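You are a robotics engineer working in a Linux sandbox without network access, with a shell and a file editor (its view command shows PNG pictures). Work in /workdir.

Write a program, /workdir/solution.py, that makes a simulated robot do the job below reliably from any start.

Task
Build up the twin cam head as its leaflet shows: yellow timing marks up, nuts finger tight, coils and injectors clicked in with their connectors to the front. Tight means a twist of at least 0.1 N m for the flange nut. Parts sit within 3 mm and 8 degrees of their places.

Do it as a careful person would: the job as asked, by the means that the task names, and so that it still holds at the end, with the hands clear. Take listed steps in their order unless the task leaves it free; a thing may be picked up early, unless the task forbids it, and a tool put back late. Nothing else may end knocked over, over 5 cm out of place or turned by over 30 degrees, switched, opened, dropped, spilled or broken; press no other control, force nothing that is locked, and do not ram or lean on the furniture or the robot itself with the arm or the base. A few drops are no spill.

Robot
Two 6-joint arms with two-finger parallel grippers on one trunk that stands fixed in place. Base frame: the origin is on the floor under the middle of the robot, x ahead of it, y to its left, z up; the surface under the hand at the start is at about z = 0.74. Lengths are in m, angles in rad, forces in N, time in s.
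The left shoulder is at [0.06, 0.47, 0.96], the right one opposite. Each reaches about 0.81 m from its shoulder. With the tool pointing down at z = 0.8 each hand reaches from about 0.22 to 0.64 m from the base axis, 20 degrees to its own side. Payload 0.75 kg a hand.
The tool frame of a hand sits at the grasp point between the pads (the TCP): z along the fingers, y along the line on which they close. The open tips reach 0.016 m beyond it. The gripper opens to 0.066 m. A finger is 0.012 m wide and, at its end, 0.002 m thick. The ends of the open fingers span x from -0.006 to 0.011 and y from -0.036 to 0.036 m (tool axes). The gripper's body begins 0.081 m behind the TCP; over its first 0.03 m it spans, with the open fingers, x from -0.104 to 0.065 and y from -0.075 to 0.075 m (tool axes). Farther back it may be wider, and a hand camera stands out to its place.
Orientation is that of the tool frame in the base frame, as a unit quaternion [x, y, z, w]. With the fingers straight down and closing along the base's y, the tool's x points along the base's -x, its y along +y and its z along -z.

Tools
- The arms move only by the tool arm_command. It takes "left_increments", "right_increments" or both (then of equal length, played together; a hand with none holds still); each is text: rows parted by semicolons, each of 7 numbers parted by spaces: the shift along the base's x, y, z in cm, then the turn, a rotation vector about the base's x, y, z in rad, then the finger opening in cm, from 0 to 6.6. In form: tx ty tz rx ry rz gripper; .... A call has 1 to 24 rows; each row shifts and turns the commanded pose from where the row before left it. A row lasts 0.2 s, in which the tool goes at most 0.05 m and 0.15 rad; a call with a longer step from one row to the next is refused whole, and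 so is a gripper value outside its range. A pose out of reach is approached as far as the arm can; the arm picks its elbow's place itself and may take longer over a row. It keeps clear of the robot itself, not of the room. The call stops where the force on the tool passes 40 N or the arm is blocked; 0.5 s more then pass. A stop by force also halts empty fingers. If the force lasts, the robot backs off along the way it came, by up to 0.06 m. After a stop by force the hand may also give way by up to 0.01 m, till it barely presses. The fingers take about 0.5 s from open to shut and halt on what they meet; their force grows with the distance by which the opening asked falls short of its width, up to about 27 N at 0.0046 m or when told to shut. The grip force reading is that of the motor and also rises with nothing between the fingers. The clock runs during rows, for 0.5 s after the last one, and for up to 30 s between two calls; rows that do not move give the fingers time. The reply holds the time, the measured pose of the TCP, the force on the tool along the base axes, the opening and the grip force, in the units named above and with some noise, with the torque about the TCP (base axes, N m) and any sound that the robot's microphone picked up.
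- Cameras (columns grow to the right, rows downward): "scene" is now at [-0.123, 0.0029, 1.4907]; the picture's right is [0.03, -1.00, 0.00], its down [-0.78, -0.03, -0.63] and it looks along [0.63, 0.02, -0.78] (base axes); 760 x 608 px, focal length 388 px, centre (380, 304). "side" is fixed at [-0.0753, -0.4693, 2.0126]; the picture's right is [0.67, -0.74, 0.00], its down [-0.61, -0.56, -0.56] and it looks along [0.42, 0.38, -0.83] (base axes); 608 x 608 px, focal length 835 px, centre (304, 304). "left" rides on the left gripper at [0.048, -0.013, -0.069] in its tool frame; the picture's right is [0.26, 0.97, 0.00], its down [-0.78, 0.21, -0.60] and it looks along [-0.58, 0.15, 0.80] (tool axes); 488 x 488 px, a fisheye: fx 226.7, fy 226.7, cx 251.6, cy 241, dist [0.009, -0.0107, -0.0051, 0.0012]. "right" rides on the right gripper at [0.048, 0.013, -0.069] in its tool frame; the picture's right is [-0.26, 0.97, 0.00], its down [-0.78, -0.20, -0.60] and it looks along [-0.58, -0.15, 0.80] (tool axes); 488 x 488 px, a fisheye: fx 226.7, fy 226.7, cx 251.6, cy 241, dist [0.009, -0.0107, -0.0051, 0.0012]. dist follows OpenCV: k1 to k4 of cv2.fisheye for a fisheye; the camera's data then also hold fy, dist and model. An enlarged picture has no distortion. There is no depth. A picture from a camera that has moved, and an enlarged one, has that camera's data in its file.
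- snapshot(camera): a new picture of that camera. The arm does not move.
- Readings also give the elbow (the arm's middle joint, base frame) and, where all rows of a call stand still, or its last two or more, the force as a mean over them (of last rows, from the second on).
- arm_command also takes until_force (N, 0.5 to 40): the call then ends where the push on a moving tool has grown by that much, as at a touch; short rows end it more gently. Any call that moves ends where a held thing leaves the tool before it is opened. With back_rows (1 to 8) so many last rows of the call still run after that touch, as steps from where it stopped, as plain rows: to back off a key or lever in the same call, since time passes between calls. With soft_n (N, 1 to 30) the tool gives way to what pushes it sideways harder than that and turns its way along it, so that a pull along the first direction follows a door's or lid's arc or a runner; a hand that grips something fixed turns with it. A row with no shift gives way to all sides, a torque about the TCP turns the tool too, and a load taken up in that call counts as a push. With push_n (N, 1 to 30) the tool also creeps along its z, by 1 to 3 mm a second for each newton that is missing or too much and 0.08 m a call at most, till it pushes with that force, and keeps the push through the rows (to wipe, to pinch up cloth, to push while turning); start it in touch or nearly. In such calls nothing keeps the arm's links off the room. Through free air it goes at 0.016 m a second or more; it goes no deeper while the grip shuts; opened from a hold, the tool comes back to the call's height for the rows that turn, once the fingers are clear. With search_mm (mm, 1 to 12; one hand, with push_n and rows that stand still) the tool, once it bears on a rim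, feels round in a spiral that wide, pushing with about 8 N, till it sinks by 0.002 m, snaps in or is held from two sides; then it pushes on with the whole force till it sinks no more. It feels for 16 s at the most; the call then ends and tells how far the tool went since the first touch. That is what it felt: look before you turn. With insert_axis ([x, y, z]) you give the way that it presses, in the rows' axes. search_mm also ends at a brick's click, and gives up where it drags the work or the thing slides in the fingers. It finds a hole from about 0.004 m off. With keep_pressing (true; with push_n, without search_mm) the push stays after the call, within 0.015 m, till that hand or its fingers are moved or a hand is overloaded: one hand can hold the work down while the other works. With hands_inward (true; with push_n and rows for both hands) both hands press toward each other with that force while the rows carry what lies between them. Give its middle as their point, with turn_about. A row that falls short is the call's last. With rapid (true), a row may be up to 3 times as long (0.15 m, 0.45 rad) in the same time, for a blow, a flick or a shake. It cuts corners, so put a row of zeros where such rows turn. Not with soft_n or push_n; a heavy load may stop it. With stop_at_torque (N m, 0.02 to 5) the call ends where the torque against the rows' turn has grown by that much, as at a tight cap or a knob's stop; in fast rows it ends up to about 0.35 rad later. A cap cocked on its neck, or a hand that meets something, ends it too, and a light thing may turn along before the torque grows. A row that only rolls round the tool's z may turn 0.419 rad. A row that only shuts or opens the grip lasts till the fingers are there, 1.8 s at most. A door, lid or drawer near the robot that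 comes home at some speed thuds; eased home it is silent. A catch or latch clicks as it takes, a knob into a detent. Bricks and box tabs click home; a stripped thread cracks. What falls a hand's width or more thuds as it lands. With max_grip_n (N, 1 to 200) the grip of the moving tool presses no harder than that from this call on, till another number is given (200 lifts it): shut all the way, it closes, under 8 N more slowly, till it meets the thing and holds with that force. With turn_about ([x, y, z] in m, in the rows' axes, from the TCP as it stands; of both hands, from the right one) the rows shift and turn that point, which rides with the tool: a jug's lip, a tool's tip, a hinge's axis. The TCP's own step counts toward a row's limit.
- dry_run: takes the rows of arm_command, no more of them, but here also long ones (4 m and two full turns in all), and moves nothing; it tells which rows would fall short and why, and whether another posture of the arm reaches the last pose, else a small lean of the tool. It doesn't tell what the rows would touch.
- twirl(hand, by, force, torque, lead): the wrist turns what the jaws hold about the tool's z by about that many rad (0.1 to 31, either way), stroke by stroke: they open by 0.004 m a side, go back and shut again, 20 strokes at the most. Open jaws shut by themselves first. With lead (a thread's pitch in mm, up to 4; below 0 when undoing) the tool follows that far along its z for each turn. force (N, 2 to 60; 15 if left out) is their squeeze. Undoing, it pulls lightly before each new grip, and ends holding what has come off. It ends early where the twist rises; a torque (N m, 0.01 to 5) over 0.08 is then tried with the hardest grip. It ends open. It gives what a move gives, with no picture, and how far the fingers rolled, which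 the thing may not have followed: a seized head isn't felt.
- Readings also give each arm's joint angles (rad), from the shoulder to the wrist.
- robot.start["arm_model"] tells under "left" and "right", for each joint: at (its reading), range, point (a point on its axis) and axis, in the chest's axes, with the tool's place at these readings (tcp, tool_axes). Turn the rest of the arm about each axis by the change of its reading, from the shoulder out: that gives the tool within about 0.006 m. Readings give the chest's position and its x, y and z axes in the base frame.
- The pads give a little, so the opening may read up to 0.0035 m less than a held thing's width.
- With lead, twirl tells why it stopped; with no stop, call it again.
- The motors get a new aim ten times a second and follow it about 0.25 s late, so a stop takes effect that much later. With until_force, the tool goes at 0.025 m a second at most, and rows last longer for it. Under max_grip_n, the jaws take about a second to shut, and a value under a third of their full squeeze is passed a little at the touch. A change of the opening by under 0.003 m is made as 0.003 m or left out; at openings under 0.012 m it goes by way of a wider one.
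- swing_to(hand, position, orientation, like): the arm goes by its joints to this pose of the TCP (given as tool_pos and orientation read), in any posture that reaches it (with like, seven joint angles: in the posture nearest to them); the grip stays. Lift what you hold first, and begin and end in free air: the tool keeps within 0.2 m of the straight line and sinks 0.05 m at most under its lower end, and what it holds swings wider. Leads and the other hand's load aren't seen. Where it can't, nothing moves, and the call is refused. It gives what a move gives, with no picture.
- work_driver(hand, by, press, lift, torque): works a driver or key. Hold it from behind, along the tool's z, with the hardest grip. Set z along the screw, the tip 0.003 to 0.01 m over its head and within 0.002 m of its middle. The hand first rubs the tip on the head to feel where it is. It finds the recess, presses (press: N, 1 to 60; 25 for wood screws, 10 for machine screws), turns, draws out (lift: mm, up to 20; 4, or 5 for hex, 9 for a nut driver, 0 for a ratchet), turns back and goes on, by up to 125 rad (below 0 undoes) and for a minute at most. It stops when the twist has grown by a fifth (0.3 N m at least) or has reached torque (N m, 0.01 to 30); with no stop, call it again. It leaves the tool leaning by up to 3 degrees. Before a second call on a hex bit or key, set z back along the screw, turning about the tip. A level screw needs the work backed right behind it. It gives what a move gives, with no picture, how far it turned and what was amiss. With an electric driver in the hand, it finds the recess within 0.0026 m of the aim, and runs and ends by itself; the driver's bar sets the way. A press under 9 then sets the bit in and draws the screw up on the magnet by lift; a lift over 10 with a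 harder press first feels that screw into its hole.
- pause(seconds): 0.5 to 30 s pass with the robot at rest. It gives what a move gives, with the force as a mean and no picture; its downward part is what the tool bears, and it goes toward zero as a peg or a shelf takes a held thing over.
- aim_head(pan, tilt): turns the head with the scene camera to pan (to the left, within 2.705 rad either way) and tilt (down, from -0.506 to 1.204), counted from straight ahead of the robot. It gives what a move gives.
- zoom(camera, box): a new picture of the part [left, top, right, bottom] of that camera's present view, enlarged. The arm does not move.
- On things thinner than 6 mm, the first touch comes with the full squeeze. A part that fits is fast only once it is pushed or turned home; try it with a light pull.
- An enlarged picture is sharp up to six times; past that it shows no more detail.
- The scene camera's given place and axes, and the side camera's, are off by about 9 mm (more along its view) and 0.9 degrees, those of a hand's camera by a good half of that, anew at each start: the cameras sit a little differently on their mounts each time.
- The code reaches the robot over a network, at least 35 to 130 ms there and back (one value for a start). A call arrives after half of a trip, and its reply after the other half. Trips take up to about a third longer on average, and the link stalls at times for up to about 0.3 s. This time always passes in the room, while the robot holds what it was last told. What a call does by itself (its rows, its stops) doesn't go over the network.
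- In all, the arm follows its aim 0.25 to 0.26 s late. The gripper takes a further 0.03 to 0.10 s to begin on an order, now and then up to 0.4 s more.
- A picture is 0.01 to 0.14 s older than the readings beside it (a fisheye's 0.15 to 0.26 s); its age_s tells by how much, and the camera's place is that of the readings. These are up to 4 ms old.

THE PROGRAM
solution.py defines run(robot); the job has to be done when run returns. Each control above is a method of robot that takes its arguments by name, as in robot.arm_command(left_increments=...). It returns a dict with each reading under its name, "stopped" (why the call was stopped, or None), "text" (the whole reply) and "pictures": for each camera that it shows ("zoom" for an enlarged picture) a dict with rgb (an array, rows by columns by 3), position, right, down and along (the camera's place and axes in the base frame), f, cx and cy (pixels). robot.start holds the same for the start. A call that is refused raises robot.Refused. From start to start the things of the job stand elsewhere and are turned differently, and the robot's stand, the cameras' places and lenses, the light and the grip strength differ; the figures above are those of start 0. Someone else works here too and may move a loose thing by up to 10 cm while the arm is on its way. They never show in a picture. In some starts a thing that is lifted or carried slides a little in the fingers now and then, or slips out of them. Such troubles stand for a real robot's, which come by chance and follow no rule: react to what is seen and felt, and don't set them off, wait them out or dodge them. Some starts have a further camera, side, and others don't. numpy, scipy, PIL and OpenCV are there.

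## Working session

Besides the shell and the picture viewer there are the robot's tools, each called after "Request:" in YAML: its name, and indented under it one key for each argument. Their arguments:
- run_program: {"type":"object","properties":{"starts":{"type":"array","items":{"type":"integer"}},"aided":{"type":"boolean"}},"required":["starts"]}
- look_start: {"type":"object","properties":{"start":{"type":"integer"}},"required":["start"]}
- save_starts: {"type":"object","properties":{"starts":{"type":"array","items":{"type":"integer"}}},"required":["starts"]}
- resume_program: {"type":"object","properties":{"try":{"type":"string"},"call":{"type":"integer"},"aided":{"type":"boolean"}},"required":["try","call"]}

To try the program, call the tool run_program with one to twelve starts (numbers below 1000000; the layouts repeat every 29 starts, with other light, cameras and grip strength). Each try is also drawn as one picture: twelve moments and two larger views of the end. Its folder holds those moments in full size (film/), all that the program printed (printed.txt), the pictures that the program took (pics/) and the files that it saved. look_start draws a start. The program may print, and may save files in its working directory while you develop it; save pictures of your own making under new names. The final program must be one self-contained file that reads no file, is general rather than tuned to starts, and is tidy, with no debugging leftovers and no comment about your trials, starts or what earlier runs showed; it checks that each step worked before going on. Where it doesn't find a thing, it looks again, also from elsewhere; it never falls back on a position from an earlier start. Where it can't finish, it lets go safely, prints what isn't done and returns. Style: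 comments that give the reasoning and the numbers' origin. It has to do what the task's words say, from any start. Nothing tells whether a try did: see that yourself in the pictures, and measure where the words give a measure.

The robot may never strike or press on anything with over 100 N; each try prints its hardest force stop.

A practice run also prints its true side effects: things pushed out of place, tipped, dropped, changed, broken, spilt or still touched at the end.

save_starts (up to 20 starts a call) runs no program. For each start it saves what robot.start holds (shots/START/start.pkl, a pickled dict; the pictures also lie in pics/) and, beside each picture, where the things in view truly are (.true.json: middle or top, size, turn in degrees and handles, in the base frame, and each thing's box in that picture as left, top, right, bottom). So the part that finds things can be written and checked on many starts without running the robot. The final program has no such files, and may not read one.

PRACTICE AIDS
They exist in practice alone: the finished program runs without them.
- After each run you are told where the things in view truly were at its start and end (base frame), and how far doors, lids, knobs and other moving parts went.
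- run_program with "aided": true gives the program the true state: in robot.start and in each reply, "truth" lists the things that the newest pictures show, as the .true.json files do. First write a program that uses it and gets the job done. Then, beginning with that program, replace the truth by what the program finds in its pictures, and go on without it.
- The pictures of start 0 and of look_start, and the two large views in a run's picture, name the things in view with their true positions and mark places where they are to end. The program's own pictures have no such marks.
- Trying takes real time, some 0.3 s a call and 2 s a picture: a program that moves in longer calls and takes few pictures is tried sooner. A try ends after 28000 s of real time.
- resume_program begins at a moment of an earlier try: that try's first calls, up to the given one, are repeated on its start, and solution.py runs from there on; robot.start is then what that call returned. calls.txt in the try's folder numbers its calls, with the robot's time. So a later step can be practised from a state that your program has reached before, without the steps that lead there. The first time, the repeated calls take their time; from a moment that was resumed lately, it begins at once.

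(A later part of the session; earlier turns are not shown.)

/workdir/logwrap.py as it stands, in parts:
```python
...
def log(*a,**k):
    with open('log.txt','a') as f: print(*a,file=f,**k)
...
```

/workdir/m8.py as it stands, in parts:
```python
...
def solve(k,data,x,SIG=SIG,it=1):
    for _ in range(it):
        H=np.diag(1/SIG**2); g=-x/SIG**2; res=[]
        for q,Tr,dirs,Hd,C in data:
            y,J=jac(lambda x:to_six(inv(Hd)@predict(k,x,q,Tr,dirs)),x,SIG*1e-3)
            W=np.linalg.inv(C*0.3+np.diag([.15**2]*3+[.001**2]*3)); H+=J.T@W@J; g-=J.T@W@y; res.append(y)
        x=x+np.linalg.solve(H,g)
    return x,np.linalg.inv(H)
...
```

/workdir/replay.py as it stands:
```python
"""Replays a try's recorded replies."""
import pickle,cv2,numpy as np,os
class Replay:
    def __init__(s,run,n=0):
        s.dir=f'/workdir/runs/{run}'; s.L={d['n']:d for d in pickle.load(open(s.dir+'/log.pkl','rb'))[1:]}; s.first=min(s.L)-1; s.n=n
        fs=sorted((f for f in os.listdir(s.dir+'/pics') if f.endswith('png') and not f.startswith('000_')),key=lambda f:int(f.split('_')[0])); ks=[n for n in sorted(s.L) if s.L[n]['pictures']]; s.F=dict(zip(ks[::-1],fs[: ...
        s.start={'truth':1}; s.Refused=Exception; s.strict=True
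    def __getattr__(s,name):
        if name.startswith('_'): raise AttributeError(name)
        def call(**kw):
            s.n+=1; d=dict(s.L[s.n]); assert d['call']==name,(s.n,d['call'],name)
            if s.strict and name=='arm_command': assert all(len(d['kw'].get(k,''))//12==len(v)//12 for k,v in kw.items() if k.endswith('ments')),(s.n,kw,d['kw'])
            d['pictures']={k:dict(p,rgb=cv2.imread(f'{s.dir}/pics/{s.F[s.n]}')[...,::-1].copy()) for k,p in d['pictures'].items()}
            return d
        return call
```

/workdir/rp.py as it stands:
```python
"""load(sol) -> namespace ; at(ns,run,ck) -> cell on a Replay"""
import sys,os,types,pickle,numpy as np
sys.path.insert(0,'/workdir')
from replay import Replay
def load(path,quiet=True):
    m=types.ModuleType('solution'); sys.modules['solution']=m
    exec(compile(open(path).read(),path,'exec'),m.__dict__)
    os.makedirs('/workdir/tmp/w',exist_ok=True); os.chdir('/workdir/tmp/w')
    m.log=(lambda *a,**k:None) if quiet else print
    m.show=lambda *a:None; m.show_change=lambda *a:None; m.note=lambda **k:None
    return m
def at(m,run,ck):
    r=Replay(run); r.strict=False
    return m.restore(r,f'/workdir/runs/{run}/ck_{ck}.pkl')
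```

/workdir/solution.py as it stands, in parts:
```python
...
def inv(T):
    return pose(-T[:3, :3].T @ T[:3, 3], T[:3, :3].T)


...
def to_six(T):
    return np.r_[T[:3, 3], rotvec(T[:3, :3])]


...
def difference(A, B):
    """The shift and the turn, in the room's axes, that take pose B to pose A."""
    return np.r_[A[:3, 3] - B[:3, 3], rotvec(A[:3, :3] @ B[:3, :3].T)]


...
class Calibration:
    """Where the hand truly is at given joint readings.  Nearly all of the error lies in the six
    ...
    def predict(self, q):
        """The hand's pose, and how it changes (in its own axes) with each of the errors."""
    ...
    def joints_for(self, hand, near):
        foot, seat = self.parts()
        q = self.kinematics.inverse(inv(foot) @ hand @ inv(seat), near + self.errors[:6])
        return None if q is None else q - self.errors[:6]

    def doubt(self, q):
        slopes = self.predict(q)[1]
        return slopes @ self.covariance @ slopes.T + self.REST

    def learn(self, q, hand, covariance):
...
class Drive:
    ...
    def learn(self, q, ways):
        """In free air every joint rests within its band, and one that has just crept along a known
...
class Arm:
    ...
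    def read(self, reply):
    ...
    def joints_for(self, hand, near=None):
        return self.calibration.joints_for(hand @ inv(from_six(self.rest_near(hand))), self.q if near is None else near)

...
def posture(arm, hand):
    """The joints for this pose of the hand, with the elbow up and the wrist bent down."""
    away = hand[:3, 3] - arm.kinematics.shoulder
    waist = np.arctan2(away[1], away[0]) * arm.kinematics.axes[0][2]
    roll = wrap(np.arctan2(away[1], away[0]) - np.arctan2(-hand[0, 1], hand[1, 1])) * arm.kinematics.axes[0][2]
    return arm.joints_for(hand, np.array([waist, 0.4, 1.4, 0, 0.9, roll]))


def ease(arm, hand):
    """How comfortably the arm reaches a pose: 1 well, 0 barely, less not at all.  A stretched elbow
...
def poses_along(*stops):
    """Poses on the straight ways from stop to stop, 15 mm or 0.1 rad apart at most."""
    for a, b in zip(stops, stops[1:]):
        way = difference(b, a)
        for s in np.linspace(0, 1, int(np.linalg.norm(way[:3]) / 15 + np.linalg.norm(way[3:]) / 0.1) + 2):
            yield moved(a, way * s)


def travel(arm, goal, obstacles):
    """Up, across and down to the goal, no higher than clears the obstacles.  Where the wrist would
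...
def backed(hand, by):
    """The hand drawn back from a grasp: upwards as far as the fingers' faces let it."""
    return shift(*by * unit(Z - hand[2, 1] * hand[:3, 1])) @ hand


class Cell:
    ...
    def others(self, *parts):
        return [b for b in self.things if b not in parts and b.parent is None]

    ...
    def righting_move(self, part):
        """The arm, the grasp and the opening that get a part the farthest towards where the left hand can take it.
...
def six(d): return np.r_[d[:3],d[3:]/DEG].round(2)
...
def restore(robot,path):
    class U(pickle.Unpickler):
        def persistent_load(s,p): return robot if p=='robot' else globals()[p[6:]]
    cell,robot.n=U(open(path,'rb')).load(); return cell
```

```bash
cd /workdir && cat > tmp/sg.py <<'EOF'
import sys,pickle,numpy as np
sys.path.insert(0,'/workdir')
from rp import *
m=load('/workdir/solution.py')
class R: n=0
run=sys.argv[1]
for ck in sys.argv[2:]:
    c=m.restore(R(),f'/workdir/runs/{run}/ck_{ck}.pkl')
    cal=c.left.calibration
    print(ck,'errors',np.r_[cal.errors[:6]/m.DEG,cal.errors[6:9],cal.errors[9:12]/m.DEG,cal.errors[12:15],cal.errors[15:]/m.DEG])
    for q,h,w in cal.sightings:
        T=cal.predict(q)[0]; d=m.difference(h,T)
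        sd=np.sqrt(np.linalg.eigvalsh(np.linalg.inv(w)[:3,:3]))
        if h[0,3]<450 or np.linalg.norm(d[:3])>1.5: print('   at',h[:3,3].round(),'miss',m.six(d),'sd',sd.round(1))
EOF
python3 tmp/sg.py 065_start34 s07 s08 case407 s09 s10 s13
```

```text
s07 errors [-0.38 -0.31  0.02  2.2   1.62 -1.11  3.04  2.47 -2.2  -0.11  0.39 -0.26 -1.89  0.07  0.66  0.04  0.33  0.18]
   at [449. 329. 928.] miss [-0.11  0.1   0.05  0.02  0.07  0.16] sd [0.5 0.6 0.7]
s08 errors [-0.38 -0.34  0.03  2.2   1.63 -1.1   3.07  2.45 -2.25 -0.1   0.41 -0.26 -1.75  0.07  0.87  0.04  0.32  0.18]
   at [449. 329. 928.] miss [-0.05  0.09  0.06  0.03  0.07  0.15] sd [0.5 0.6 0.7]
   at [327.   5. 776.] miss [ 0.38  0.17  0.1  -0.12  0.13 -0.02] sd [0.6 0.6 0.8]
case407 errors [-0.38 -0.34  0.05  2.21  1.61 -1.1   3.14  2.48 -2.   -0.1   0.4  -0.27 -1.74  0.06  0.94  0.04  0.31  0.18]
   at [449. 329. 928.] miss [-0.04  0.07  0.08  0.03  0.08  0.15] sd [0.5 0.6 0.7]
   at [327.   5. 776.] miss [ 0.35 -0.01  0.15 -0.12  0.13 -0.  ] sd [0.6 0.6 0.8]
   at [324.   1. 777.] miss [ 0.15  0.84 -0.15 -0.05  0.06 -0.23] sd [0.6 0.7 0.8]
s09 errors [-0.41 -0.27 -0.07  2.18  1.67 -1.09  2.87  2.35 -2.28 -0.09  0.41 -0.23 -1.88 -0.01  0.69  0.1   0.36  0.17]
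   at [449. 329. 928.] miss [-0.16  0.27 -0.17  0.04  0.02  0.11] sd [0.5 0.6 0.7]
   at [327.   5. 776.] miss [ 0.39  0.62  0.21 -0.16  0.11 -0.12] sd [0.6 0.6 0.8]
   at [324.   1. 777.] miss [ 0.19  1.48 -0.1  -0.09  0.04 -0.35] sd [0.6 0.7 0.8]
   at [255. 172. 942.] miss [ 0.74  0.06  0.36  0.01  0.15 -0.07] sd [0.8 1.  1.1]
   at [262.  -4. 781.] miss [ 0.22  0.19  0.17  0.43  0.23 -0.07] sd [0.8 0.8 0.9]
   at [255. 175. 940.] miss [ 0.87 -0.02 -0.04  0.1   0.11 -0.23] sd [0.8 1.  1.1]
   at [259.  -2. 781.] miss [ 0.23  0.19  0.04  0.32  0.1  -0.04] sd [0.8 0.8 0.8]
   at [255. 203. 911.] miss [ 0.45 -0.29  0.64  0.13  0.17 -0.  ] sd [0.9 1.  1.1]
   at [256. 175. 941.] miss [ 1.09 -0.3   0.62  0.1   0.19 -0.04] sd [0.8 1.  1.1]
   at [262.  -3. 781.] miss [0.18 0.22 0.36 0.26 0.15 0.06] sd [0.7 0.8 0.8]
   at [320. 192. 909.] miss [-0.1   0.43 -0.19  0.09 -0.13 -0.18] sd [0.8 0.9 1. ]
   at [392. 343. 768.] miss [ 0.43  0.03 -0.95 -0.01  0.01  0.11] sd [0.7 0.8 0.9]
   at [413. 384. 997.] miss [-0.35 -0.12  0.37 -0.01 -0.03  0.03] sd [0.6 0.9 1. ]
   at [295. 521. 910.] miss [ 0.02 -0.1   0.32  0.05  0.16  0.16] sd [0.7 1.  1.2]
   at [413. 385. 998.] miss [-0.6   0.06  0.51  0.02 -0.05 -0.04] sd [0.6 0.9 1. ]
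   at [294. 521. 910.] miss [-0.19 -0.42  0.64  0.08  0.17  0.07] sd [0.7 1.  1.2]
   at [413. 385. 998.] miss [-0.36 -0.13  0.26  0.01  0.    0.08] sd [0.6 0.9 0.9]
   at [294. 521. 909.] miss [ 0.15 -0.15  0.65  0.04  0.13  0.17] sd [0.7 1.  1.2]
   at [414. 383. 996.] miss [-0.48 -0.03  0.28  0.06 -0.03  0.11] sd [0.6 0.8 0.9]
   at [294. 521. 909.] miss [-0.08 -0.33  0.73  0.08  0.21  0.13] sd [0.7 1.  1.2]
   at [450. 392. 998.] miss [-0.11 -0.09  0.46  0.05  0.08 -0.02] sd [0.5 0.7 0.8]
   at [325. 522. 910.] miss [-0.06 -0.31  0.32  0.01  0.24  0.17] sd [0.7 0.9 1.1]
   at [436. 392. 998.] miss [-0.34 -0.32  0.71  0.09  0.07  0.06] sd [0.6 0.8 0.9]
   at [311. 523. 910.] miss [-0.15 -0.04  0.55  0.03  0.19  0.13] sd [0.7 0.9 1.1]
   at [378. 342. 779.] miss [-0.36 -0.09  0.21 -0.02 -0.03  0.08] sd [0.5 0.6 0.6]
   at [394. 342. 765.] miss [ 0.11 -0.8  -0.63  0.07  0.05  0.1 ] sd [0.4 0.5 0.7]
   at [378. 339. 776.] miss [ 0.64 -0.81 -0.24  0.12 -0.05  0.22] sd [0.5 0.5 0.6]
s10 errors [-0.41 -0.3  -0.05  2.18  1.67 -1.09  2.86  2.41 -2.47 -0.09  0.46 -0.24 -1.96 -0.04  0.71  0.08  0.36  0.17]
   at [449. 329. 928.] miss [-0.22  0.22 -0.18  0.03 -0.02  0.11] sd [0.5 0.6 0.7]
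   at [327.   5. 776.] miss [ 0.48  0.61  0.02 -0.14  0.09 -0.12] sd [0.6 0.6 0.8]
   at [324.   1. 777.] miss [ 0.28  1.46 -0.29 -0.07  0.02 -0.35] sd [0.6 0.7 0.8]
   at [255. 172. 942.] miss [ 0.76 -0.03  0.2   0.02  0.13 -0.07] sd [0.8 1.  1.1]
   at [262.  -4. 781.] miss [ 0.31  0.16 -0.09  0.44  0.21 -0.07] sd [0.8 0.8 0.9]
   at [255. 175. 940.] miss [ 0.89 -0.11 -0.2   0.11  0.09 -0.23] sd [0.8 1.  1.1]
   at [259.  -2. 781.] miss [ 0.32  0.16 -0.22  0.33  0.07 -0.04] sd [0.8 0.8 0.8]
   at [255. 203. 911.] miss [ 0.49 -0.36  0.48  0.14  0.14 -0.01] sd [0.9 1.  1.1]
   at [256. 175. 941.] miss [ 1.11 -0.4   0.46  0.11  0.17 -0.05] sd [0.8 1.  1.1]
   at [262.  -3. 781.] miss [0.26 0.2  0.11 0.27 0.13 0.06] sd [0.7 0.8 0.8]
   at [320. 192. 909.] miss [-0.03  0.36 -0.35  0.1  -0.15 -0.19] sd [0.8 0.9 1. ]
   at [392. 343. 768.] miss [ 0.48  0.04 -1.07 -0.02 -0.    0.12] sd [0.7 0.8 0.9]
   at [413. 384. 997.] miss [-0.32 -0.18  0.36  0.01 -0.05  0.04] sd [0.6 0.9 1. ]
   at [295. 521. 910.] miss [-0.02 -0.05  0.24  0.03  0.13  0.15] sd [0.7 1.  1.2]
   at [413. 385. 998.] miss [-0.58  0.    0.5   0.03 -0.07 -0.04] sd [0.6 0.9 1. ]
   at [294. 521. 910.] miss [-0.23 -0.37  0.56  0.06  0.14  0.06] sd [0.7 1.  1.2]
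   at [413. 385. 998.] miss [-0.33 -0.19  0.25  0.03 -0.01  0.09] sd [0.6 0.9 0.9]
   at [294. 521. 909.] miss [ 0.11 -0.09  0.56  0.02  0.1   0.16] sd [0.7 1.  1.2]
   at [414. 383. 996.] miss [-0.45 -0.1   0.28  0.07 -0.05  0.12] sd [0.6 0.8 0.9]
   at [294. 521. 909.] miss [-0.11 -0.27  0.64  0.07  0.18  0.12] sd [0.7 1.  1.2]
   at [450. 392. 998.] miss [-0.09 -0.14  0.47  0.06  0.07 -0.02] sd [0.5 0.7 0.8]
   at [325. 522. 910.] miss [-0.1  -0.25  0.24 -0.01  0.21  0.16] sd [0.7 0.9 1.1]
   at [436. 392. 998.] miss [-0.32 -0.37  0.71  0.11  0.06  0.07] sd [0.6 0.8 0.9]
   at [311. 523. 910.] miss [-0.19  0.01  0.47  0.01  0.16  0.12] sd [0.7 0.9 1.1]
   at [378. 342. 779.] miss [-0.28 -0.11  0.19 -0.01 -0.04  0.09] sd [0.5 0.6 0.6]
   at [394. 342. 765.] miss [ 0.17 -0.82 -0.66  0.07  0.04  0.1 ] sd [0.4 0.5 0.7]
   at [378. 339. 776.] miss [ 0.68 -0.84 -0.28  0.13 -0.07  0.22] sd [0.5 0.5 0.6]
   at [336.   6. 788.] miss [ 2.16  2.44  8.83  0.22  1.12 -0.52] sd [0.7 0.8 0.9]
   at [335.   6. 787.] miss [ 3.27  2.12  9.29  0.19  1.33 -0.5 ] sd [0.6 0.8 0.8]
   at [371. 109. 854.] miss [-0.49  0.29  0.89  0.23  0.28  0.04] sd [0.5 0.6 0.7]
   at [333.   2. 779.] miss [-0.55  0.36  0.5  -0.07  0.25  0.  ] sd [0.6 0.7 0.8]
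s13 errors [-0.4  -0.3  -0.04  2.17  1.66 -1.09  2.86  2.45 -2.4  -0.1   0.46 -0.25 -2.   -0.02  0.72  0.08  0.37  0.17]
   at [449. 329. 928.] miss [-0.26  0.18 -0.17  0.03 -0.02  0.12] sd [0.5 0.6 0.7]
   at [327.   5. 776.] miss [ 0.52  0.61 -0.02 -0.14  0.09 -0.11] sd [0.6 0.6 0.8]
   at [324.   1. 777.] miss [ 0.32  1.46 -0.32 -0.07  0.02 -0.34] sd [0.6 0.7 0.8]
   at [255. 172. 942.] miss [ 0.77 -0.08  0.19  0.01  0.13 -0.07] sd [0.8 1.  1.1]
   at [262.  -4. 781.] miss [ 0.34  0.13 -0.13  0.44  0.21 -0.06] sd [0.8 0.8 0.9]
   at [255. 175. 940.] miss [ 0.9  -0.17 -0.21  0.1   0.09 -0.23] sd [0.8 1.  1.1]
   at [259.  -2. 781.] miss [ 0.35  0.14 -0.26  0.33  0.07 -0.03] sd [0.8 0.8 0.8]
   at [255. 203. 911.] miss [ 0.51 -0.42  0.47  0.13  0.14 -0.  ] sd [0.9 1.  1.1]
   at [256. 175. 941.] miss [ 1.12 -0.45  0.45  0.1   0.17 -0.04] sd [0.8 1.  1.1]
   at [320. 192. 909.] miss [ 0.01  0.32 -0.36  0.09 -0.15 -0.18] sd [0.8 0.9 1. ]
   at [392. 343. 768.] miss [ 0.48  0.05 -1.04 -0.02 -0.01  0.14] sd [0.7 0.8 0.9]
   at [413. 384. 997.] miss [-0.33 -0.18  0.38 -0.   -0.04  0.04] sd [0.6 0.9 1. ]
   at [295. 521. 910.] miss [-0.06 -0.05  0.25  0.03  0.11  0.16] sd [0.7 1.  1.2]
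   at [413. 385. 998.] miss [-0.58 -0.    0.53  0.02 -0.06 -0.03] sd [0.6 0.9 1. ]
   at [294. 521. 910.] miss [-0.28 -0.37  0.58  0.06  0.13  0.07] sd [0.7 1.  1.2]
   at [413. 385. 998.] miss [-0.33 -0.19  0.28  0.02 -0.01  0.09] sd [0.6 0.9 0.9]
   at [294. 521. 909.] miss [ 0.07 -0.09  0.58  0.02  0.09  0.17] sd [0.7 1.  1.2]
   at [414. 383. 996.] miss [-0.46 -0.1   0.3   0.06 -0.04  0.12] sd [0.6 0.8 0.9]
   at [294. 521. 909.] miss [-0.16 -0.27  0.66  0.07  0.16  0.13] sd [0.7 1.  1.2]
   at [450. 392. 998.] miss [-0.09 -0.14  0.5   0.05  0.07 -0.01] sd [0.5 0.7 0.8]
   at [325. 522. 910.] miss [-0.14 -0.25  0.26 -0.01  0.2   0.17] sd [0.7 0.9 1.1]
   at [436. 392. 998.] miss [-0.33 -0.37  0.74  0.1   0.06  0.07] sd [0.6 0.8 0.9]
   at [311. 523. 910.] miss [-0.23  0.01  0.49  0.01  0.15  0.13] sd [0.7 0.9 1.1]
   at [378. 342. 779.] miss [-0.25 -0.1   0.19 -0.01 -0.05  0.1 ] sd [0.5 0.6 0.6]
   at [394. 342. 765.] miss [ 0.16 -0.81 -0.66  0.07  0.03  0.11] sd [0.4 0.5 0.7]
   at [378. 339. 776.] miss [ 0.68 -0.84 -0.28  0.13 -0.08  0.23] sd [0.5 0.5 0.6]
   at [336.   6. 788.] miss [ 2.21  2.38  8.79  0.22  1.11 -0.5 ] sd [0.7 0.8 0.9]
   at [335.   6. 787.] miss [ 3.32  2.07  9.25  0.19  1.32 -0.49] sd [0.6 0.8 0.8]
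   at [333.   2. 779.] miss [-0.5   0.31  0.46 -0.07  0.24  0.02] sd [0.6 0.7 0.8]
   at [340.  -3. 776.] miss [ 0.14  0.14 -0.12 -0.16  0.29 -0.09] sd [0.5 0.8 0.9]
```

```bash
cd /workdir && cat > tmp/sg2.py <<'EOF'
import sys,pickle,glob,numpy as np
sys.path.insert(0,'/workdir')
from rp import *
m=load('/workdir/solution.py')
class R: n=0
tot=0
for run in sorted(sum((glob.glob(f'/workdir/runs/{r}_*') for r in sys.argv[1:]),[])):
    seen={'left':{}, 'right':{}}
    cks=sorted(glob.glob(run+'/ck_s*.pkl'))
    if not cks: continue
    for ck in [run+'/ck_cal.pkl']+cks:
        try: c=m.restore(R(),ck)
        except Exception as e: continue
        for a in (c.left,c.right):
            for q,h,w in a.calibration.sightings: seen[a.side].setdefault(h.tobytes(),(q,h,w,ck[-7:-4]))
    for a in (c.left,c.right):
        cal=m.Calibration(a.kinematics)
        for k,(q,h,w,ck) in enumerate(seen[a.side].values()):
            tot+=1
            d=m.difference(h,a.calibration.predict(q)[0])
            T=cal.predict(q)[0]; pre=m.to_six(m.inv(T)@h); D=cal.doubt(q); chi=pre@np.linalg.solve(D+np.linalg.inv(w),pre)
            if np.linalg.norm(d[:3])>2.0 or chi>25: print(run[-12:],a.side,k,ck,'at',h[:3,3].round(),'miss',m.six(d),'pre %.1f spread %.1f chi %.0f'%(np.linalg.norm(pre[:3]),np.sqrt(np.trace(D[:3,:3])),chi))
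            cal.learn(q,h,np.linalg.inv(w)-cal.REST)
print(tot)
EOF
python3 tmp/sg2.py 064 065
```

```text
064_start100 left 64 s15 at [345.   6. 774.] miss [ 1.49  4.74  2.07 -0.43  0.79 -1.06] pre 5.4 spread 0.8 chi 50
064_start100 right 0 cal at [ 439. -258.  931.] miss [ 0.49  0.96  1.93 -0.26  0.29 -0.03] pre 11.6 spread 36.7 chi 1
064_start101 left 32 s10 at [ 461. -108.  786.] miss [10.51 -0.59  5.35 -1.39  2.36 -1.93] pre 11.9 spread 0.8 chi 202
064_start101 left 33 s10 at [ 460. -107.  783.] miss [ 9.35 -0.18  5.34 -1.4   2.28 -1.98] pre 10.9 spread 0.8 chi 196
/064_start89 right 0 cal at [ 424. -236.  924.] miss [-0.82 -1.26 -3.71  0.68 -0.79  0.07] pre 8.1 spread 36.7 chi 1
/064_start90 right 0 cal at [ 427. -225.  934.] miss [-1.45  4.12  2.78 -0.68  0.31 -0.75] pre 15.6 spread 36.8 chi 3
/065_start34 left 55 s10 at [336.   6. 788.] miss [ 2.16  2.42  8.7   0.23  1.08 -0.51] pre 9.7 spread 0.8 chi 140
/065_start34 left 56 s10 at [335.   6. 787.] miss [ 3.27  2.1   9.16  0.2   1.28 -0.5 ] pre 10.2 spread 0.8 chi 202
/065_start34 left 68 s14 at [359.   1. 775.] miss [ 4.49  2.64  7.91  0.03  1.18 -0.88] pre 9.5 spread 0.8 chi 194
/065_start42 right 5 s09 at [ 677. -172.  792.] miss [ 0.35 -2.01  2.43 -0.94 -0.33  0.03] pre 3.1 spread 1.1 chi 15
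/065_start42 right 7 s10 at [ 463. -141.  772.] miss [ 1.09  1.51 -0.81  0.02  0.07 -0.04] pre 3.0 spread 1.3 chi 11
/065_start89 right 4 s08 at [302.   6. 764.] miss [ 1.18  0.46 -1.76  0.38 -0.15  0.09] pre 3.1 spread 1.8 chi 5
/065_start93 left 33 s10 at [338.   9. 785.] miss [ 4.02  1.96  6.87  0.12  0.71 -0.83] pre 8.5 spread 0.9 chi 106
/065_start93 left 34 s10 at [334.  11. 780.] miss [ 3.15 -0.5   5.53 -0.17 -0.25 -0.1 ] pre 6.6 spread 0.9 chi 66
/065_start93 left 61 s14 at [358.   1. 776.] miss [ 4.45  6.12  8.45 -0.27  1.21 -1.8 ] pre 11.3 spread 0.8 chi 245
1765
```

```bash
cd /workdir && python3 - <<'EOF'
import pickle,numpy as np
L=pickle.load(open('runs/065_start34/log.pkl','rb'))
for d in L:
    if d['n']>410 and d['n']<522 and d['call']=='arm_command' and 'left_increments' in d['kw']:
        t=d['text']
        if 'out of reach' in t or d['left_tool_pos'][2]<0.83:
            print(d['n'],d['left_tool_pos'],d['left_joint angles'],d['left_force'], t[:260].replace('\n',' ') if 'out of reach' in t else '')
EOF
```

```text
418 [0.257, -0.0148, 0.7962] [1.274, 0.658, 0.0, 1.541, -0.36, 0.726, 0.117] [-2.0, 8.9, 2.3] 
421 [0.2578, -0.0152, 0.7881] [1.281, 0.677, 0.0, 1.545, -0.407, 0.71, 0.159] [0.9, -1.4, 2.8] t: 726.6 left_tool_pos: [0.2578, -0.0152, 0.7881] left_orientation: [0.635, 0.751, 0.041, 0.175] left_force: [0.9, -1.4, 2.8] left_ft_torque: [0.08, 0.05, 0.01] left_gripper_width: 0.034 left_grip_force: 0.0 left_joint angles: [1.281, 0.677, 0.0, 1.545, -0.407
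422 [0.2578, -0.0152, 0.7881] [1.281, 0.677, 0.0, 1.545, -0.407, 0.709, 0.159] [1.5, -0.9, 3.1] t: 727.4 left_tool_pos: [0.2578, -0.0152, 0.7881] left_orientation: [0.635, 0.751, 0.041, 0.175] left_force: [1.5, -0.9, 3.1] left_ft_torque: [0.07, 0.04, 0.06] left_gripper_width: 0.034 left_grip_force: 0.0 left_joint angles: [1.281, 0.677, 0.0, 1.545, -0.407
423 [0.2578, -0.0152, 0.7881] [1.281, 0.677, 0.0, 1.545, -0.407, 0.709, 0.159] [0.7, -1.8, 3.3] 
424 [0.2481, -0.0153, 0.8082] [1.302, 0.634, 0.0, 1.545, -0.387, 0.763, 0.148] [1.7, -3.5, -4.1] 
440 [0.2537, -0.0126, 0.7972] [1.281, 0.646, 0.0, 1.564, -0.374, 0.712, 0.124] [-2.0, 8.4, 1.9] t: 766.3 left_tool_pos: [0.2537, -0.0126, 0.7972] left_orientation: [0.64, 0.748, 0.034, 0.17] left_force: [-2.0, 8.4, 1.9] left_ft_torque: [-0.05, 0.07, -0.02] left_gripper_width: 0.034 left_grip_force: 0.0 left_joint angles: [1.281, 0.646, 0.0, 1.564, -0.374
443 [0.2586, -0.015, 0.7798] [1.257, 0.689, 0.0, 1.543, -0.314, 0.681, 0.07] [-2.5, 7.7, 1.9] 
444 [0.259, -0.0151, 0.7795] [1.255, 0.689, 0.0, 1.543, -0.314, 0.679, 0.068] [-3.2, 6.2, 2.2] t: 770.4 left_tool_pos: [0.259, -0.0151, 0.7795] left_orientation: [0.639, 0.752, 0.018, 0.158] left_force: [-3.2, 6.2, 2.2] left_ft_torque: [0.07, -0.02, 0.06] left_gripper_width: 0.034 left_grip_force: 0.0 left_joint angles: [1.255, 0.689, 0.0, 1.543, -0.314
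445 [0.2661, -0.0143, 0.7794] [1.239, 0.691, 0.0, 1.543, -0.307, 0.665, 0.054] [-1.8, 1.9, 2.1] t: 771.5 left_tool_pos: [0.2661, -0.0143, 0.7794] left_orientation: [0.637, 0.753, 0.014, 0.161] left_force: [-1.8, 1.9, 2.1] left_ft_torque: [0.09, 0.01, 0.08] left_gripper_width: 0.034 left_grip_force: 0.1 left_joint angles: [1.239, 0.691, 0.0, 1.543, -0.307
446 [0.2656, -0.0144, 0.7793] [1.239, 0.691, 0.0, 1.543, -0.302, 0.665, 0.051] [-1.4, 3.1, 3.4] t: 772.3 left_tool_pos: [0.2656, -0.0144, 0.7793] left_orientation: [0.638, 0.753, 0.013, 0.16] left_force: [-1.4, 3.1, 3.4] left_ft_torque: [0.05, -0.01, 0.08] left_gripper_width: 0.034 left_grip_force: 0.1 left_joint angles: [1.239, 0.691, 0.0, 1.543, -0.302
447 [0.2656, -0.0144, 0.7793] [1.239, 0.691, 0.0, 1.543, -0.302, 0.665, 0.051] [-1.5, 3.3, 2.2] t: 773.1 left_tool_pos: [0.2656, -0.0144, 0.7793] left_orientation: [0.638, 0.753, 0.013, 0.16] left_force: [-1.5, 3.3, 2.2] left_ft_torque: [0.04, -0.01, 0.0] left_gripper_width: 0.034 left_grip_force: 0.1 left_joint angles: [1.239, 0.691, 0.0, 1.543, -0.302,
448 [0.2656, -0.0144, 0.7793] [1.239, 0.691, 0.0, 1.543, -0.302, 0.665, 0.051] [-2.5, 3.2, 1.8] 
449 [0.2629, -0.0137, 0.8002] [1.244, 0.648, 0.0, 1.539, -0.288, 0.717, 0.033] [0.9, -2.9, -5.0] 
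465 [0.2625, -0.0177, 0.7939] [1.257, 0.824, 0.0, 1.199, -0.232, 1.15, -0.012] [-3.0, 10.6, 2.2] 
468 [0.2564, -0.0163, 0.797] [1.271, 0.656, 0.0, 1.539, -0.337, 0.719, 0.089] [3.4, -8.5, -3.1] 
471 [0.257, -0.0152, 0.7872] [1.279, 0.674, 0.0, 1.552, -0.391, 0.695, 0.138] [0.7, -3.0, 2.8] 
472 [0.257, -0.0152, 0.7872] [1.279, 0.674, 0.0, 1.552, -0.391, 0.695, 0.138] [1.0, -2.0, 2.5] t: 819.9 left_tool_pos: [0.257, -0.0152, 0.7872] left_orientation: [0.639, 0.748, 0.036, 0.174] left_force: [1.0, -2.0, 2.5] left_ft_torque: [0.06, 0.01, 0.0] left_gripper_width: 0.034 left_grip_force: 0.0 left_joint angles: [1.279, 0.674, 0.0, 1.552, -0.391, 
473 [0.257, -0.0152, 0.7872] [1.279, 0.674, 0.0, 1.552, -0.391, 0.695, 0.138] [1.5, -2.1, 1.9] 
474 [0.2468, -0.0135, 0.8051] [1.299, 0.635, 0.0, 1.548, -0.37, 0.763, 0.126] [-0.9, -0.3, -3.2] 
490 [0.2595, -0.0176, 0.7945] [1.299, 0.815, 0.0, 1.232, -0.347, 1.133, 0.084] [-2.3, 6.9, 1.7] 
493 [0.2609, -0.017, 0.7844] [1.295, 0.827, 0.0, 1.244, -0.346, 1.1, 0.084] [0.1, -2.1, 1.7] 
494 [0.2609, -0.017, 0.7844] [1.295, 0.827, 0.0, 1.244, -0.346, 1.1, 0.084] [0.7, -1.7, 3.4] t: 863.8 left_tool_pos: [0.2609, -0.017, 0.7844] left_orientation: [0.626, 0.764, 0.127, 0.085] left_force: [0.7, -1.7, 3.4] left_ft_torque: [0.07, -0.01, 0.04] left_gripper_width: 0.034 left_grip_force: 0.1 left_joint angles: [1.295, 0.827, 0.0, 1.244, -0.346
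495 [0.2609, -0.017, 0.7844] [1.295, 0.827, 0.0, 1.244, -0.346, 1.1, 0.084] [-0.5, -1.9, 2.0] 
496 [0.2552, -0.0125, 0.8023] [1.304, 0.796, 0.0, 1.243, -0.337, 1.162, 0.073] [0.8, -0.5, -3.8] 
512 [0.2627, -0.0153, 0.7935] [1.236, 0.817, 0.0, 1.208, -0.175, 1.145, -0.052] [-3.0, 10.8, 1.5] 
515 [0.2659, -0.0156, 0.782] [1.243, 0.836, 0.0, 1.216, -0.215, 1.11, -0.028] [1.4, -2.6, 2.9] 
516 [0.2667, -0.0153, 0.7733] [1.241, 0.85, 0.0, 1.222, -0.222, 1.091, -0.03] [0.1, -1.7, 1.3] 
517 [0.2675, -0.014, 0.7688] [1.239, 0.857, 0.0, 1.223, -0.222, 1.084, -0.03] [1.1, -3.1, 2.6] 
518 [0.2679, -0.0144, 0.7674] [1.239, 0.869, 0.0, 1.206, -0.222, 1.101, -0.03] [-4.1, 8.8, 2.1] 
519 [0.2678, -0.0144, 0.7674] [1.239, 0.869, 0.0, 1.206, -0.222, 1.101, -0.03] [-1.5, 5.2, 2.7] 
520 [0.2684, -0.0147, 0.7675] [1.239, 0.867, 0.0, 1.208, -0.225, 1.096, -0.024] [2.5, -11.3, -6.7] 
521 [0.2699, -0.0166, 0.7954] [1.241, 0.82, 0.0, 1.201, -0.227, 1.141, -0.024] [0.2, -2.6, -11.6] 
```

```bash
cd /workdir && python3 - <<'EOF'
import pickle,numpy as np
from scipy.spatial.transform import Rotation as R
np.set_printoptions(precision=0,suppress=True,linewidth=200)
L=pickle.load(open('runs/065_start34/log.pkl','rb'))
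print(L[421]['text'][420:])
for n in (418,421,440,444,446,472,494,512,518):
    d=L[n]; M=R.from_quat(d['left_orientation']).as_matrix(); p=np.array(d['left_tool_pos'])*1000
    print(n,'SHORT' if 'out of reach' in d['text'] else '     ',[p+M@v for v in ((0,0,-200),(0,75,-100),(0,-75,-100),(-104,0,-100))])
EOF
grep -c SHORT runs/06[2-5]_*/log.txt | grep -v ":0"
```

```text
 short by 0.003 m and 0.017 rad)
right_tool_pos: [0.2814, -0.5612, 0.9962]
right_orientation: [-0.017, 1.0, -0.01, 0.005]
right_force: [2.5, 0.4, -0.2]
right_ft_torque: [0.0, 0.07, -0.03]
right_gripper_width: 0.0343
right_grip_force: 0.0
right_joint angles: [-0.379, -0.384, 0.0, 2.171, -0.016, 1.339, -0.41]
right_elbow: [0.0069, -0.4491, 1.261]
left joints allow a turn about the tool's z of: [0.0, -2.094]
chest position: [-0.0, -0.0, 0.9601]
chest axes: [[1.0, 0.0, 0.0], [0.0, 1.0, 0.0], [0.0, 0.0, 1.0]]
head pan, tilt: [-0.002, 0.848]
418       [array([199.,  17., 985.]), array([299.,  16., 910.]), array([157., -13., 871.]), array([242., -99., 912.])]
421 SHORT [array([195.,  17., 975.]), array([297.,  15., 903.]), array([156., -13., 860.]), array([ 240., -100.,  904.])]
440 SHORT [array([194.,  21., 985.]), array([295.,  17., 911.]), array([153.,  -9., 871.]), array([237., -97., 913.])]
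444 SHORT [array([207.,  20., 969.]), array([305.,  16., 892.]), array([161., -11., 857.]), array([247., -98., 897.])]
446 SHORT [array([214.,  23., 969.]), array([312.,  18., 891.]), array([168., -10., 857.]), array([254., -96., 897.])]
472 SHORT [array([196.,  19., 975.]), array([297.,  15., 902.]), array([156., -12., 860.]), array([239., -99., 903.])]
494 SHORT [array([203., -35., 975.]), array([302., -12., 902.]), array([162., -40., 857.]), array([ 253., -128.,  877.])]
512       [array([234., -30., 991.]), array([321.,  -7., 904.]), array([176., -37., 881.]), array([ 270., -124.,  888.])]
518       [array([232., -32., 963.]), array([322.,  -9., 880.]), array([178., -37., 851.]), array([ 271., -125.,  860.])]
runs/063_start68/log.txt:1
runs/063_start70/log.txt:3
runs/065_start34/log.txt:9
```

```bash
cd /workdir && cat src/h_parts.py; cat > tmp/tv.py <<'EOF'
import sys,pickle,glob,numpy as np
sys.path.insert(0,'/workdir')
from rp import *
m=load('/workdir/solution.py',quiet=False)
class R: n=0
c=m.restore(R(),'/workdir/runs/065_start34/ck_case549.pkl')
L=pickle.load(open('/workdir/runs/065_start34/log.pkl','rb'))
d=[d for d in L if d['n']<=556 and d['call']=='pause'][-1]
a=c.left; a.read(d); part=c.case['wanted']; part.askew=True
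arm,grasp,op=c.righting_move(part)
goal=m.backed(part.T@grasp,28)
print('q',a.q,'posture',m.posture(a,a.hand.T),'goal',m.posture(a,goal))
def go(*goals,**k):
    q=a.q
    for g in goals: print('STOP',g[:3,3],m.posture(a,g))
    for T in m.poses_along(a.hand.T,*goals):
        n=a.joints_for(T,q); print(T[:3,3],n,'%.2f'%m.ease(a,T)); q=q if n is None else n
a.go=go
m.travel(a,goal,c.others())
EOF
python3 tmp/tv.py
```

```text
# ---------------------------------------------------------------- the loose parts

def hold(point, tilt, azimuth=0.0):
    """The hand's pose with the lowest spot of its pads at that point."""
    return pose(point, aim(azimuth * DEG, tilt * DEG)) @ shift(x=-4 * np.clip(tilt / 25, -1, 1))


def spins(count):
    return [turn(2 * np.pi * k / count * Z) for k in range(count)]


def flip(z):
    """End for end, about that height."""
    return shift(z=2 * z) @ turn(np.pi * Y)


class Part(Body):
    """A loose thing, with the grasps (poses of the hand in its frame) to fetch it and to fit it."""

    turns = spins(1)        # those that leave it looking the same
    axis = Z                # about which it may roll when it lies on its side
    weight = 0.0            # in N, where the joints feel it
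    height = 0.0            # of the middle of its top over its origin
    length = 0.0            # by which it reaches below its origin
    pitch = 0.0             # by which its y rises when it lies on the bench
    stage_yaw = 0.0         # how it is put down for the left hand
    lying = (2, 2, 0.3, 0.003, 0.003, 0.05)        # doubts about its pose before it is picked up
    gripped = (1, 0.5, 1, 0.02, 0.04, 0.03)        # and in the fingers
    plain = 0.6             # the least share of its edges that shows when it is there
    fetch = []
    # For when it has fallen: the range of its axis' slopes, its rolls about that axis that look much alike, the
    # leans at which it may be let go (all angles in degrees) and the heights at which it is then gripped.
    slopes, rolls, leans, waists = (0, 90), spins(1), (0,), ()
    sides = 24              # from how many sides it can be gripped
    swerve = 360            # the range of turns on the bench in which it is then looked for
    narrow = 0              # the fingers' opening where there is little room
    placed = False          # whether it has been let go at its seat
    fallen = False          # whether it has dropped or toppled since it was last seen
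    askew = False           # whether it rests otherwise than upright in its holder or on the bench
    ready = False           # whether it was last taken in a grasp that will do at its seat
    misses = 0              # how often a hand has come for it in vain

    def __init__(self, T=np.eye(4), parent=None):
        super().__init__(self.name, T, self.shape, parent)
        points = self.shape.rows[:, :3]
        self.middle = (points.min(0) + points.max(0)) / 2
        self.reach = np.linalg.norm(points - self.middle, axis=1).max()
        self.rise = min(self.reach, 55)     # how high its middle can lie over what it rests on
        self.home = self.world      # where it was last picked up
        self.origin = self.centre   # where its middle was at first
        self.before = None          # the last overview in which it lay there

    @property
    def centre(self):
        return apply(self.world, self.middle)

    @property
    def top(self):
        return apply(self.world, self.height * Z)

    def on_bench(self, T, spot=(0, 0)):
        """Turned like T, with its middle over that spot and its lowest corner on the bench."""
        T = shift(*spot, 0) @ shift(*-apply(T, self.middle)) @ T
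        return shift(z=BENCH - apply(T, self.shape.corners)[:, 2].min()) @ T

    def attitudes(self):
        """The turns in which it may have come to rest, so close that its ends are off by about 3 mm at most."""
        step = 90 / np.ceil(max(6, self.reach / 3.6))
        level = pose(matrix=np.array([self.axis, *plane_axes(self.axis)]))
        heading = np.arctan2(*(self.T[:3, :3] @ self.axis)[1::-1])
        for slope in step * np.arange(np.floor(self.slopes[0] / step), self.slopes[1] / step + 0.5) * DEG:
            for yaw in np.linspace(-0.5, 0.5, max(5, int(self.swerve * np.cos(slope) / step)), endpoint=False):
                yield turn((heading + yaw * self.swerve * DEG) * Z) @ turn(-slope * Y) @ level

    def settle(self, others):
        """A pose that is nearly upright on the bare bench is made exactly so."""
        flat = self.on_bench(turn(azimuth_of(self.T) * Z) @ turn(self.pitch * X), self.centre[:2])
        corners = apply(flat, self.shape.corners)
        self.askew = np.abs(corners - apply(self.T, self.shape.corners)).max() > 3 or clearance(corners, others, bench=False) < 0
        self.T = self.T if self.askew else flat

    def doubts(self):
        """How far it may lie from its believed pose."""
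        return np.r_[1.2, 1.2, 1.2, np.full(3, min(0.03, 1.2 / self.reach)) + 0.04 * self.axis] if self.askew else self.lying

    def agrees(self, view):
        """Whether its colours in this view fit its pose."""
        return True

    def sketch(self, views):
        """The views and the shape that serve best for a first, coarse search."""
        return views, self.shape

    def collides(self, others):
        """Whether it would lie inside another thing.  The fixtures' holes are not drawn, so there only its middle counts."""
        parts = [b for b in others if isinstance(b, Part)]
        return min(clearance(self.centre[None], others), clearance(skin(self), parts, bench=False)) < -3.5

    def keel(self, grasp):
        """The frame, in its own, whose y is the axis about which this grasp can right it."""
        return turn((azimuth_of(grasp) if abs(grasp[2, 1]) < 0.7 else np.arctan2(grasp[1, 2], grasp[0, 2])) * Z)

    def righting_grasps(self):
        """Across its waists at any tilt and from any side; a short part also between its ends."""
        grasps = [pose(waist * Z, aim(0, tilt * DEG)) @ shift(z=deep)
                  for waist in self.waists for tilt in range(-176, 180, 8) for deep in (self.widths[0] / 8, 1)]
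        if not self.length:
            grasps += [pose(self.middle, rot(way * 90 * DEG * X)) @ shift(z=deep) for way in (-1, 1) for deep in (4, 0)]
        return [S @ grasp for grasp in grasps for S in spins(self.sides)]


class Tappet(Part):
    name, shape, turns, widths, opening = "tappet", tappet_shape(), spins(24), (27.9, TAPPET_HEIGHT), 38
    height = TAPPET_HEIGHT
    lying, gripped, plain = (1.5, 1.5, 0.3, 0.005, 0.005, 0.001), (1, 1, 1, 0.04, 0.04, 0.001), 0.55
    rolls, leans, waists, narrow = [np.eye(4), flip(12)], (0, 10, 20, 90), (12,), 34
    fetch = [hold((0, 0, 12), tilt) for tilt in (0, 10, 20, 30)]
    fit = [hold((0, 0, 15), tilt) for tilt in range(10, 46, 5)]


def shaft_grasp(tilt, lean, way):
    """Across the coloured band, the fingers tipped round the shaft and leaning that way along it."""
    along = unit((np.tan(tilt * DEG), way * np.tan(lean * DEG), -1))
    closing = way * unit(np.cross(Y, along))
    return pose((0, 2, 0), np.c_[np.cross(closing, along), closing, along]) @ shift(z=7)


class Camshaft(Part):
    name, shape, widths, opening, weight = "camshaft", camshaft_shape(), (21,), 34, 6.0
    height, axis = 10.5, Y
    pitch = 4 * DEG         # it lies on its sprocket and its last cam
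    rolls, leans, swerve = [turn(angle * DEG * Y) for angle in range(0, 360, 20)], range(0, 121, 10), 100
    slopes, narrow = (-22, 26), 30
    lying, gripped, plain = (2, 2, 1, 0.01, 0.08, 0.02), (1, 1, 1, 0.04, 0.04, 0.02), 0.55
    fetch = [shaft_grasp(tilt, lean, 1) for tilt in (46, 41, 36) for lean in (0, 5, 10)]
    fit = [shaft_grasp(tilt, lean, -1) for tilt in (40, 36, 32, 28) for lean in (0, 5, 10)]

    def agrees(self, view):
        """Whether the timing mark is at its place.  It is the sprocket's one bright tooth, 12 degrees wide;
        the others only glint.  Glare may bleach it, so its hue is no help."""
        angles = np.arange(-180, 180, 2) * DEG
        radials = np.c_[np.sin(angles), 0 * angles, np.cos(angles)]
        rim = apply(self.world, 122 * Y + 29 * radials)
        pixels = view.project(rim)
        facing = np.sum(unit(view.camera.world[:3, 3] - rim) * (radials @ self.world[:3, :3].T), 1) * view.contains(pixels)
        bright = minimum_filter1d(view.colours(pixels)[:, :2].mean(1) * (facing > 0.35), 4, mode="wrap")
        if bright.max() > 100:
            return bright[np.abs(angles) < 14 * DEG].max() > 0.9 * bright.max()
        return facing[angles == 0][0] < 0.55

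    def keel(self, grasp):
        return np.eye(4)

    def righting_grasps(self):
        return [turn(tilt * DEG * Y) @ shaft_grasp(0, lean, way) for tilt in range(0, 360, 6) for lean in (0, 15) for way in (-1, 1)]


class Bridge(Part):
    name, shape, turns, widths, opening, weight = "bridge", bridge_shape(), spins(2), (18,), 32, 1.0
    height, stage_yaw, axis = BRIDGE_HEIGHT, -30 * DEG, X
    lying, gripped, plain = (2.5, 2.5, 0.5, 0.003, 0.003, 0.03), (1, 0.5, 1, 0.02, 0.04, 0.015), 0.7
    fetch = [hold((x, 0, 6), tilt) for x in (0, 20, -20) for tilt in (0, 10, 20, 30)]
    fit = [hold((x, 0, 8), tilt) for x in (0, -10, -20) for tilt in range(10, 47, 6)]
    rolls = [shift(z=9) @ turn(k * 90 * DEG * X) @ shift(z=-9) for k in range(4)]
    # Its section is square, so from 35 degrees it drops back; the lower finger then has little room.
    slopes, leans, narrow = (0, 40), (0, 35, 90, 125, 180), 24

    def keel(self, grasp):
        return turn(90 * DEG * Z)

    def righting_grasps(self):
        return [roll @ S @ hold((x, 0, 7), tilt) for roll in self.rolls for S in self.turns
                for x in (0, 24, -24, 68, -68) for tilt in (0, 15, 30)]


def nut_grasp(tilt):
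    return hold((tilt / 28, 0, 4.5), tilt)


class Nut(Part):
    name, shape, turns, widths, opening = "nut", nut_shape(), spins(6), (NUT_FLATS, 15), 26
    height, stage_yaw = NUT_HEIGHT, -30 * DEG
    # The camera sees a held nut edge on, which tells less of its distance and tilt than is known from the grasp.
    lying, gripped, plain = (2, 2, 0.3, 0.003, 0.003, 0.1), (0.3, 0.4, 1, 0.008, 0.005, 0.02), 0.55
    slopes, rolls, leans, waists, sides, narrow = (-90, 90), spins(18)[:3], (0, 10, 20, 30, 100), (7,), 12, 23
    fetch = [hold((0, 0, 5.5), tilt) for tilt in (0, 10, 20, 30)]


class Injector(Part):
    name, shape, widths, opening = "injector", injector_shape(), (17.4,), 28
    lying, gripped = (1.5, 1.5, 1, 0.02, 0.02, 0.05), (1, 0.5, 1, 0.03, 0.03, 0.03)
    length, depth = INJECTOR_LENGTH, 16.0       # how deep its tip goes in
    rolls = [S @ F for S in spins(10) for F in (np.eye(4), flip(-29))]
    slopes, leans, waists, narrow = (-40, 90), (0, 90), (-44, -34, -18), 24
    # With steeper fingers the camera would miss its tip.
    fit = [hold((0, 0, -25), tilt, azimuth) for azimuth in (0, -12, 12) for tilt in range(25, 46, 5)]

    def sketch(self, views):
        """Its many short edges blur into each other, but its body is the one green thing about."""
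        green, body = [copy.copy(view) for view in views], Shape(2)
        for view in green:
            r, g, b = np.dsplit(view.smooth, 3)
            view.smooth = np.repeat(np.clip(1000 * ((g - np.maximum(r, b)) / (g + 15) - 0.08), 0, 150), 3, 2)
        body.rod(-45.4 * Z, -11.8 * Z, 8.85)
        return green, body.done()


class Coil(Part):
    name, shape, widths, opening = "coil", coil_shape(), (21, 29.5), 43
    lying, gripped = Injector.lying, Injector.gripped
    length, depth = COIL_LENGTH, 59.5
    slopes, rolls, leans, waists, narrow = (-35, 90), spins(12), (0, 88), (-58, -32, -11), 35
    fit = [hold((0, 0, -14), tilt) for tilt in range(25, 51, 5)]
 righting camshaft left 55 60 46 merit 0.87 tool [ 0.44  0.23 -0.87] closing [0.82 0.28 0.49] at [-7.  2. -0.] lean 120
q [-0.85 -0.15  2.46  0.74  1.24 -2.31] posture [-0.85 -0.15  2.46  0.74  1.24 -2.31] goal [ 0.72  0.3   2.34 -1.12  0.53  0.48]
STOP [378.09 336.86 778.33] [ 0.72  0.3   2.34 -1.12  0.53  0.48]
[294.19 520.85 909.33] [-0.85 -0.15  2.46  0.74  1.24 -2.31] 1.00
[297.41 513.77 904.29] [-0.81 -0.18  2.49  0.75  1.18 -2.29] 1.00
[300.64 506.7  899.26] [-0.76 -0.2   2.51  0.76  1.12 -2.28] 1.00
[303.87 499.62 894.22] [-0.7  -0.22  2.54  0.77  1.06 -2.26] 1.00
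[307.09 492.54 889.18] [-0.65 -0.24  2.56  0.78  0.99 -2.24] 1.00
[310.32 485.47 884.14] [-0.58 -0.25  2.58  0.79  0.92 -2.21] 1.00
[313.55 478.39 879.1 ] [-0.52 -0.27  2.6   0.8   0.85 -2.18] 1.00
[316.78 471.31 874.06] [-0.45 -0.27  2.62  0.8   0.77 -2.14] 1.00
[320.   464.24 869.03] [-0.38 -0.28  2.64  0.8   0.7  -2.1 ] 1.00
[323.23 457.16 863.99] [-0.3  -0.28  2.65  0.79  0.62 -2.04] 1.00
[326.46 450.09 858.95] [-0.22 -0.27  2.66  0.77  0.54 -1.98] 1.00
[329.69 443.01 853.91] [-0.14 -0.26  2.66  0.74  0.47 -1.91] 0.90
[332.91 435.93 848.87] [-0.06 -0.25  2.66  0.69  0.39 -1.81] 0.69
[336.14 428.86 843.83] [ 0.02 -0.23  2.66  0.61  0.32 -1.69] 0.49
[339.37 421.78 838.8 ] [ 0.09 -0.2   2.66  0.49  0.26 -1.52] 0.31
[342.59 414.7  833.76] [ 0.17 -0.17  2.65  0.3   0.21 -1.28] 0.16
[345.82 407.63 828.72] [ 0.24 -0.14  2.64  0.02  0.17 -0.96] 0.06
[349.05 400.55 823.68] [ 0.3  -0.1   2.62 -0.31  0.16 -0.59] 0.04
[352.28 393.47 818.64] [ 0.37 -0.06  2.6  -0.6   0.18 -0.26] 0.09
[355.5 386.4 813.6] [ 0.42 -0.02  2.58 -0.81  0.21 -0.01] 0.18
[358.73 379.32 808.57] [ 0.48  0.03  2.55 -0.95  0.25  0.16] 0.29
[361.96 372.25 803.53] [ 0.53  0.07  2.52 -1.03  0.3   0.28] 0.42
[365.19 365.17 798.49] [ 0.57  0.12  2.49 -1.08  0.34  0.35] 0.56
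[368.41 358.09 793.45] [ 0.62  0.16  2.46 -1.11  0.39  0.4 ] 0.69
[371.64 351.02 788.41] [ 0.65  0.21  2.42 -1.12  0.44  0.44] 0.82
[374.87 343.94 783.37] [ 0.69  0.26  2.38 -1.12  0.48  0.46] 0.95
[378.09 336.86 778.33] [ 0.72  0.3   2.34 -1.12  0.53  0.48] 1.00
```

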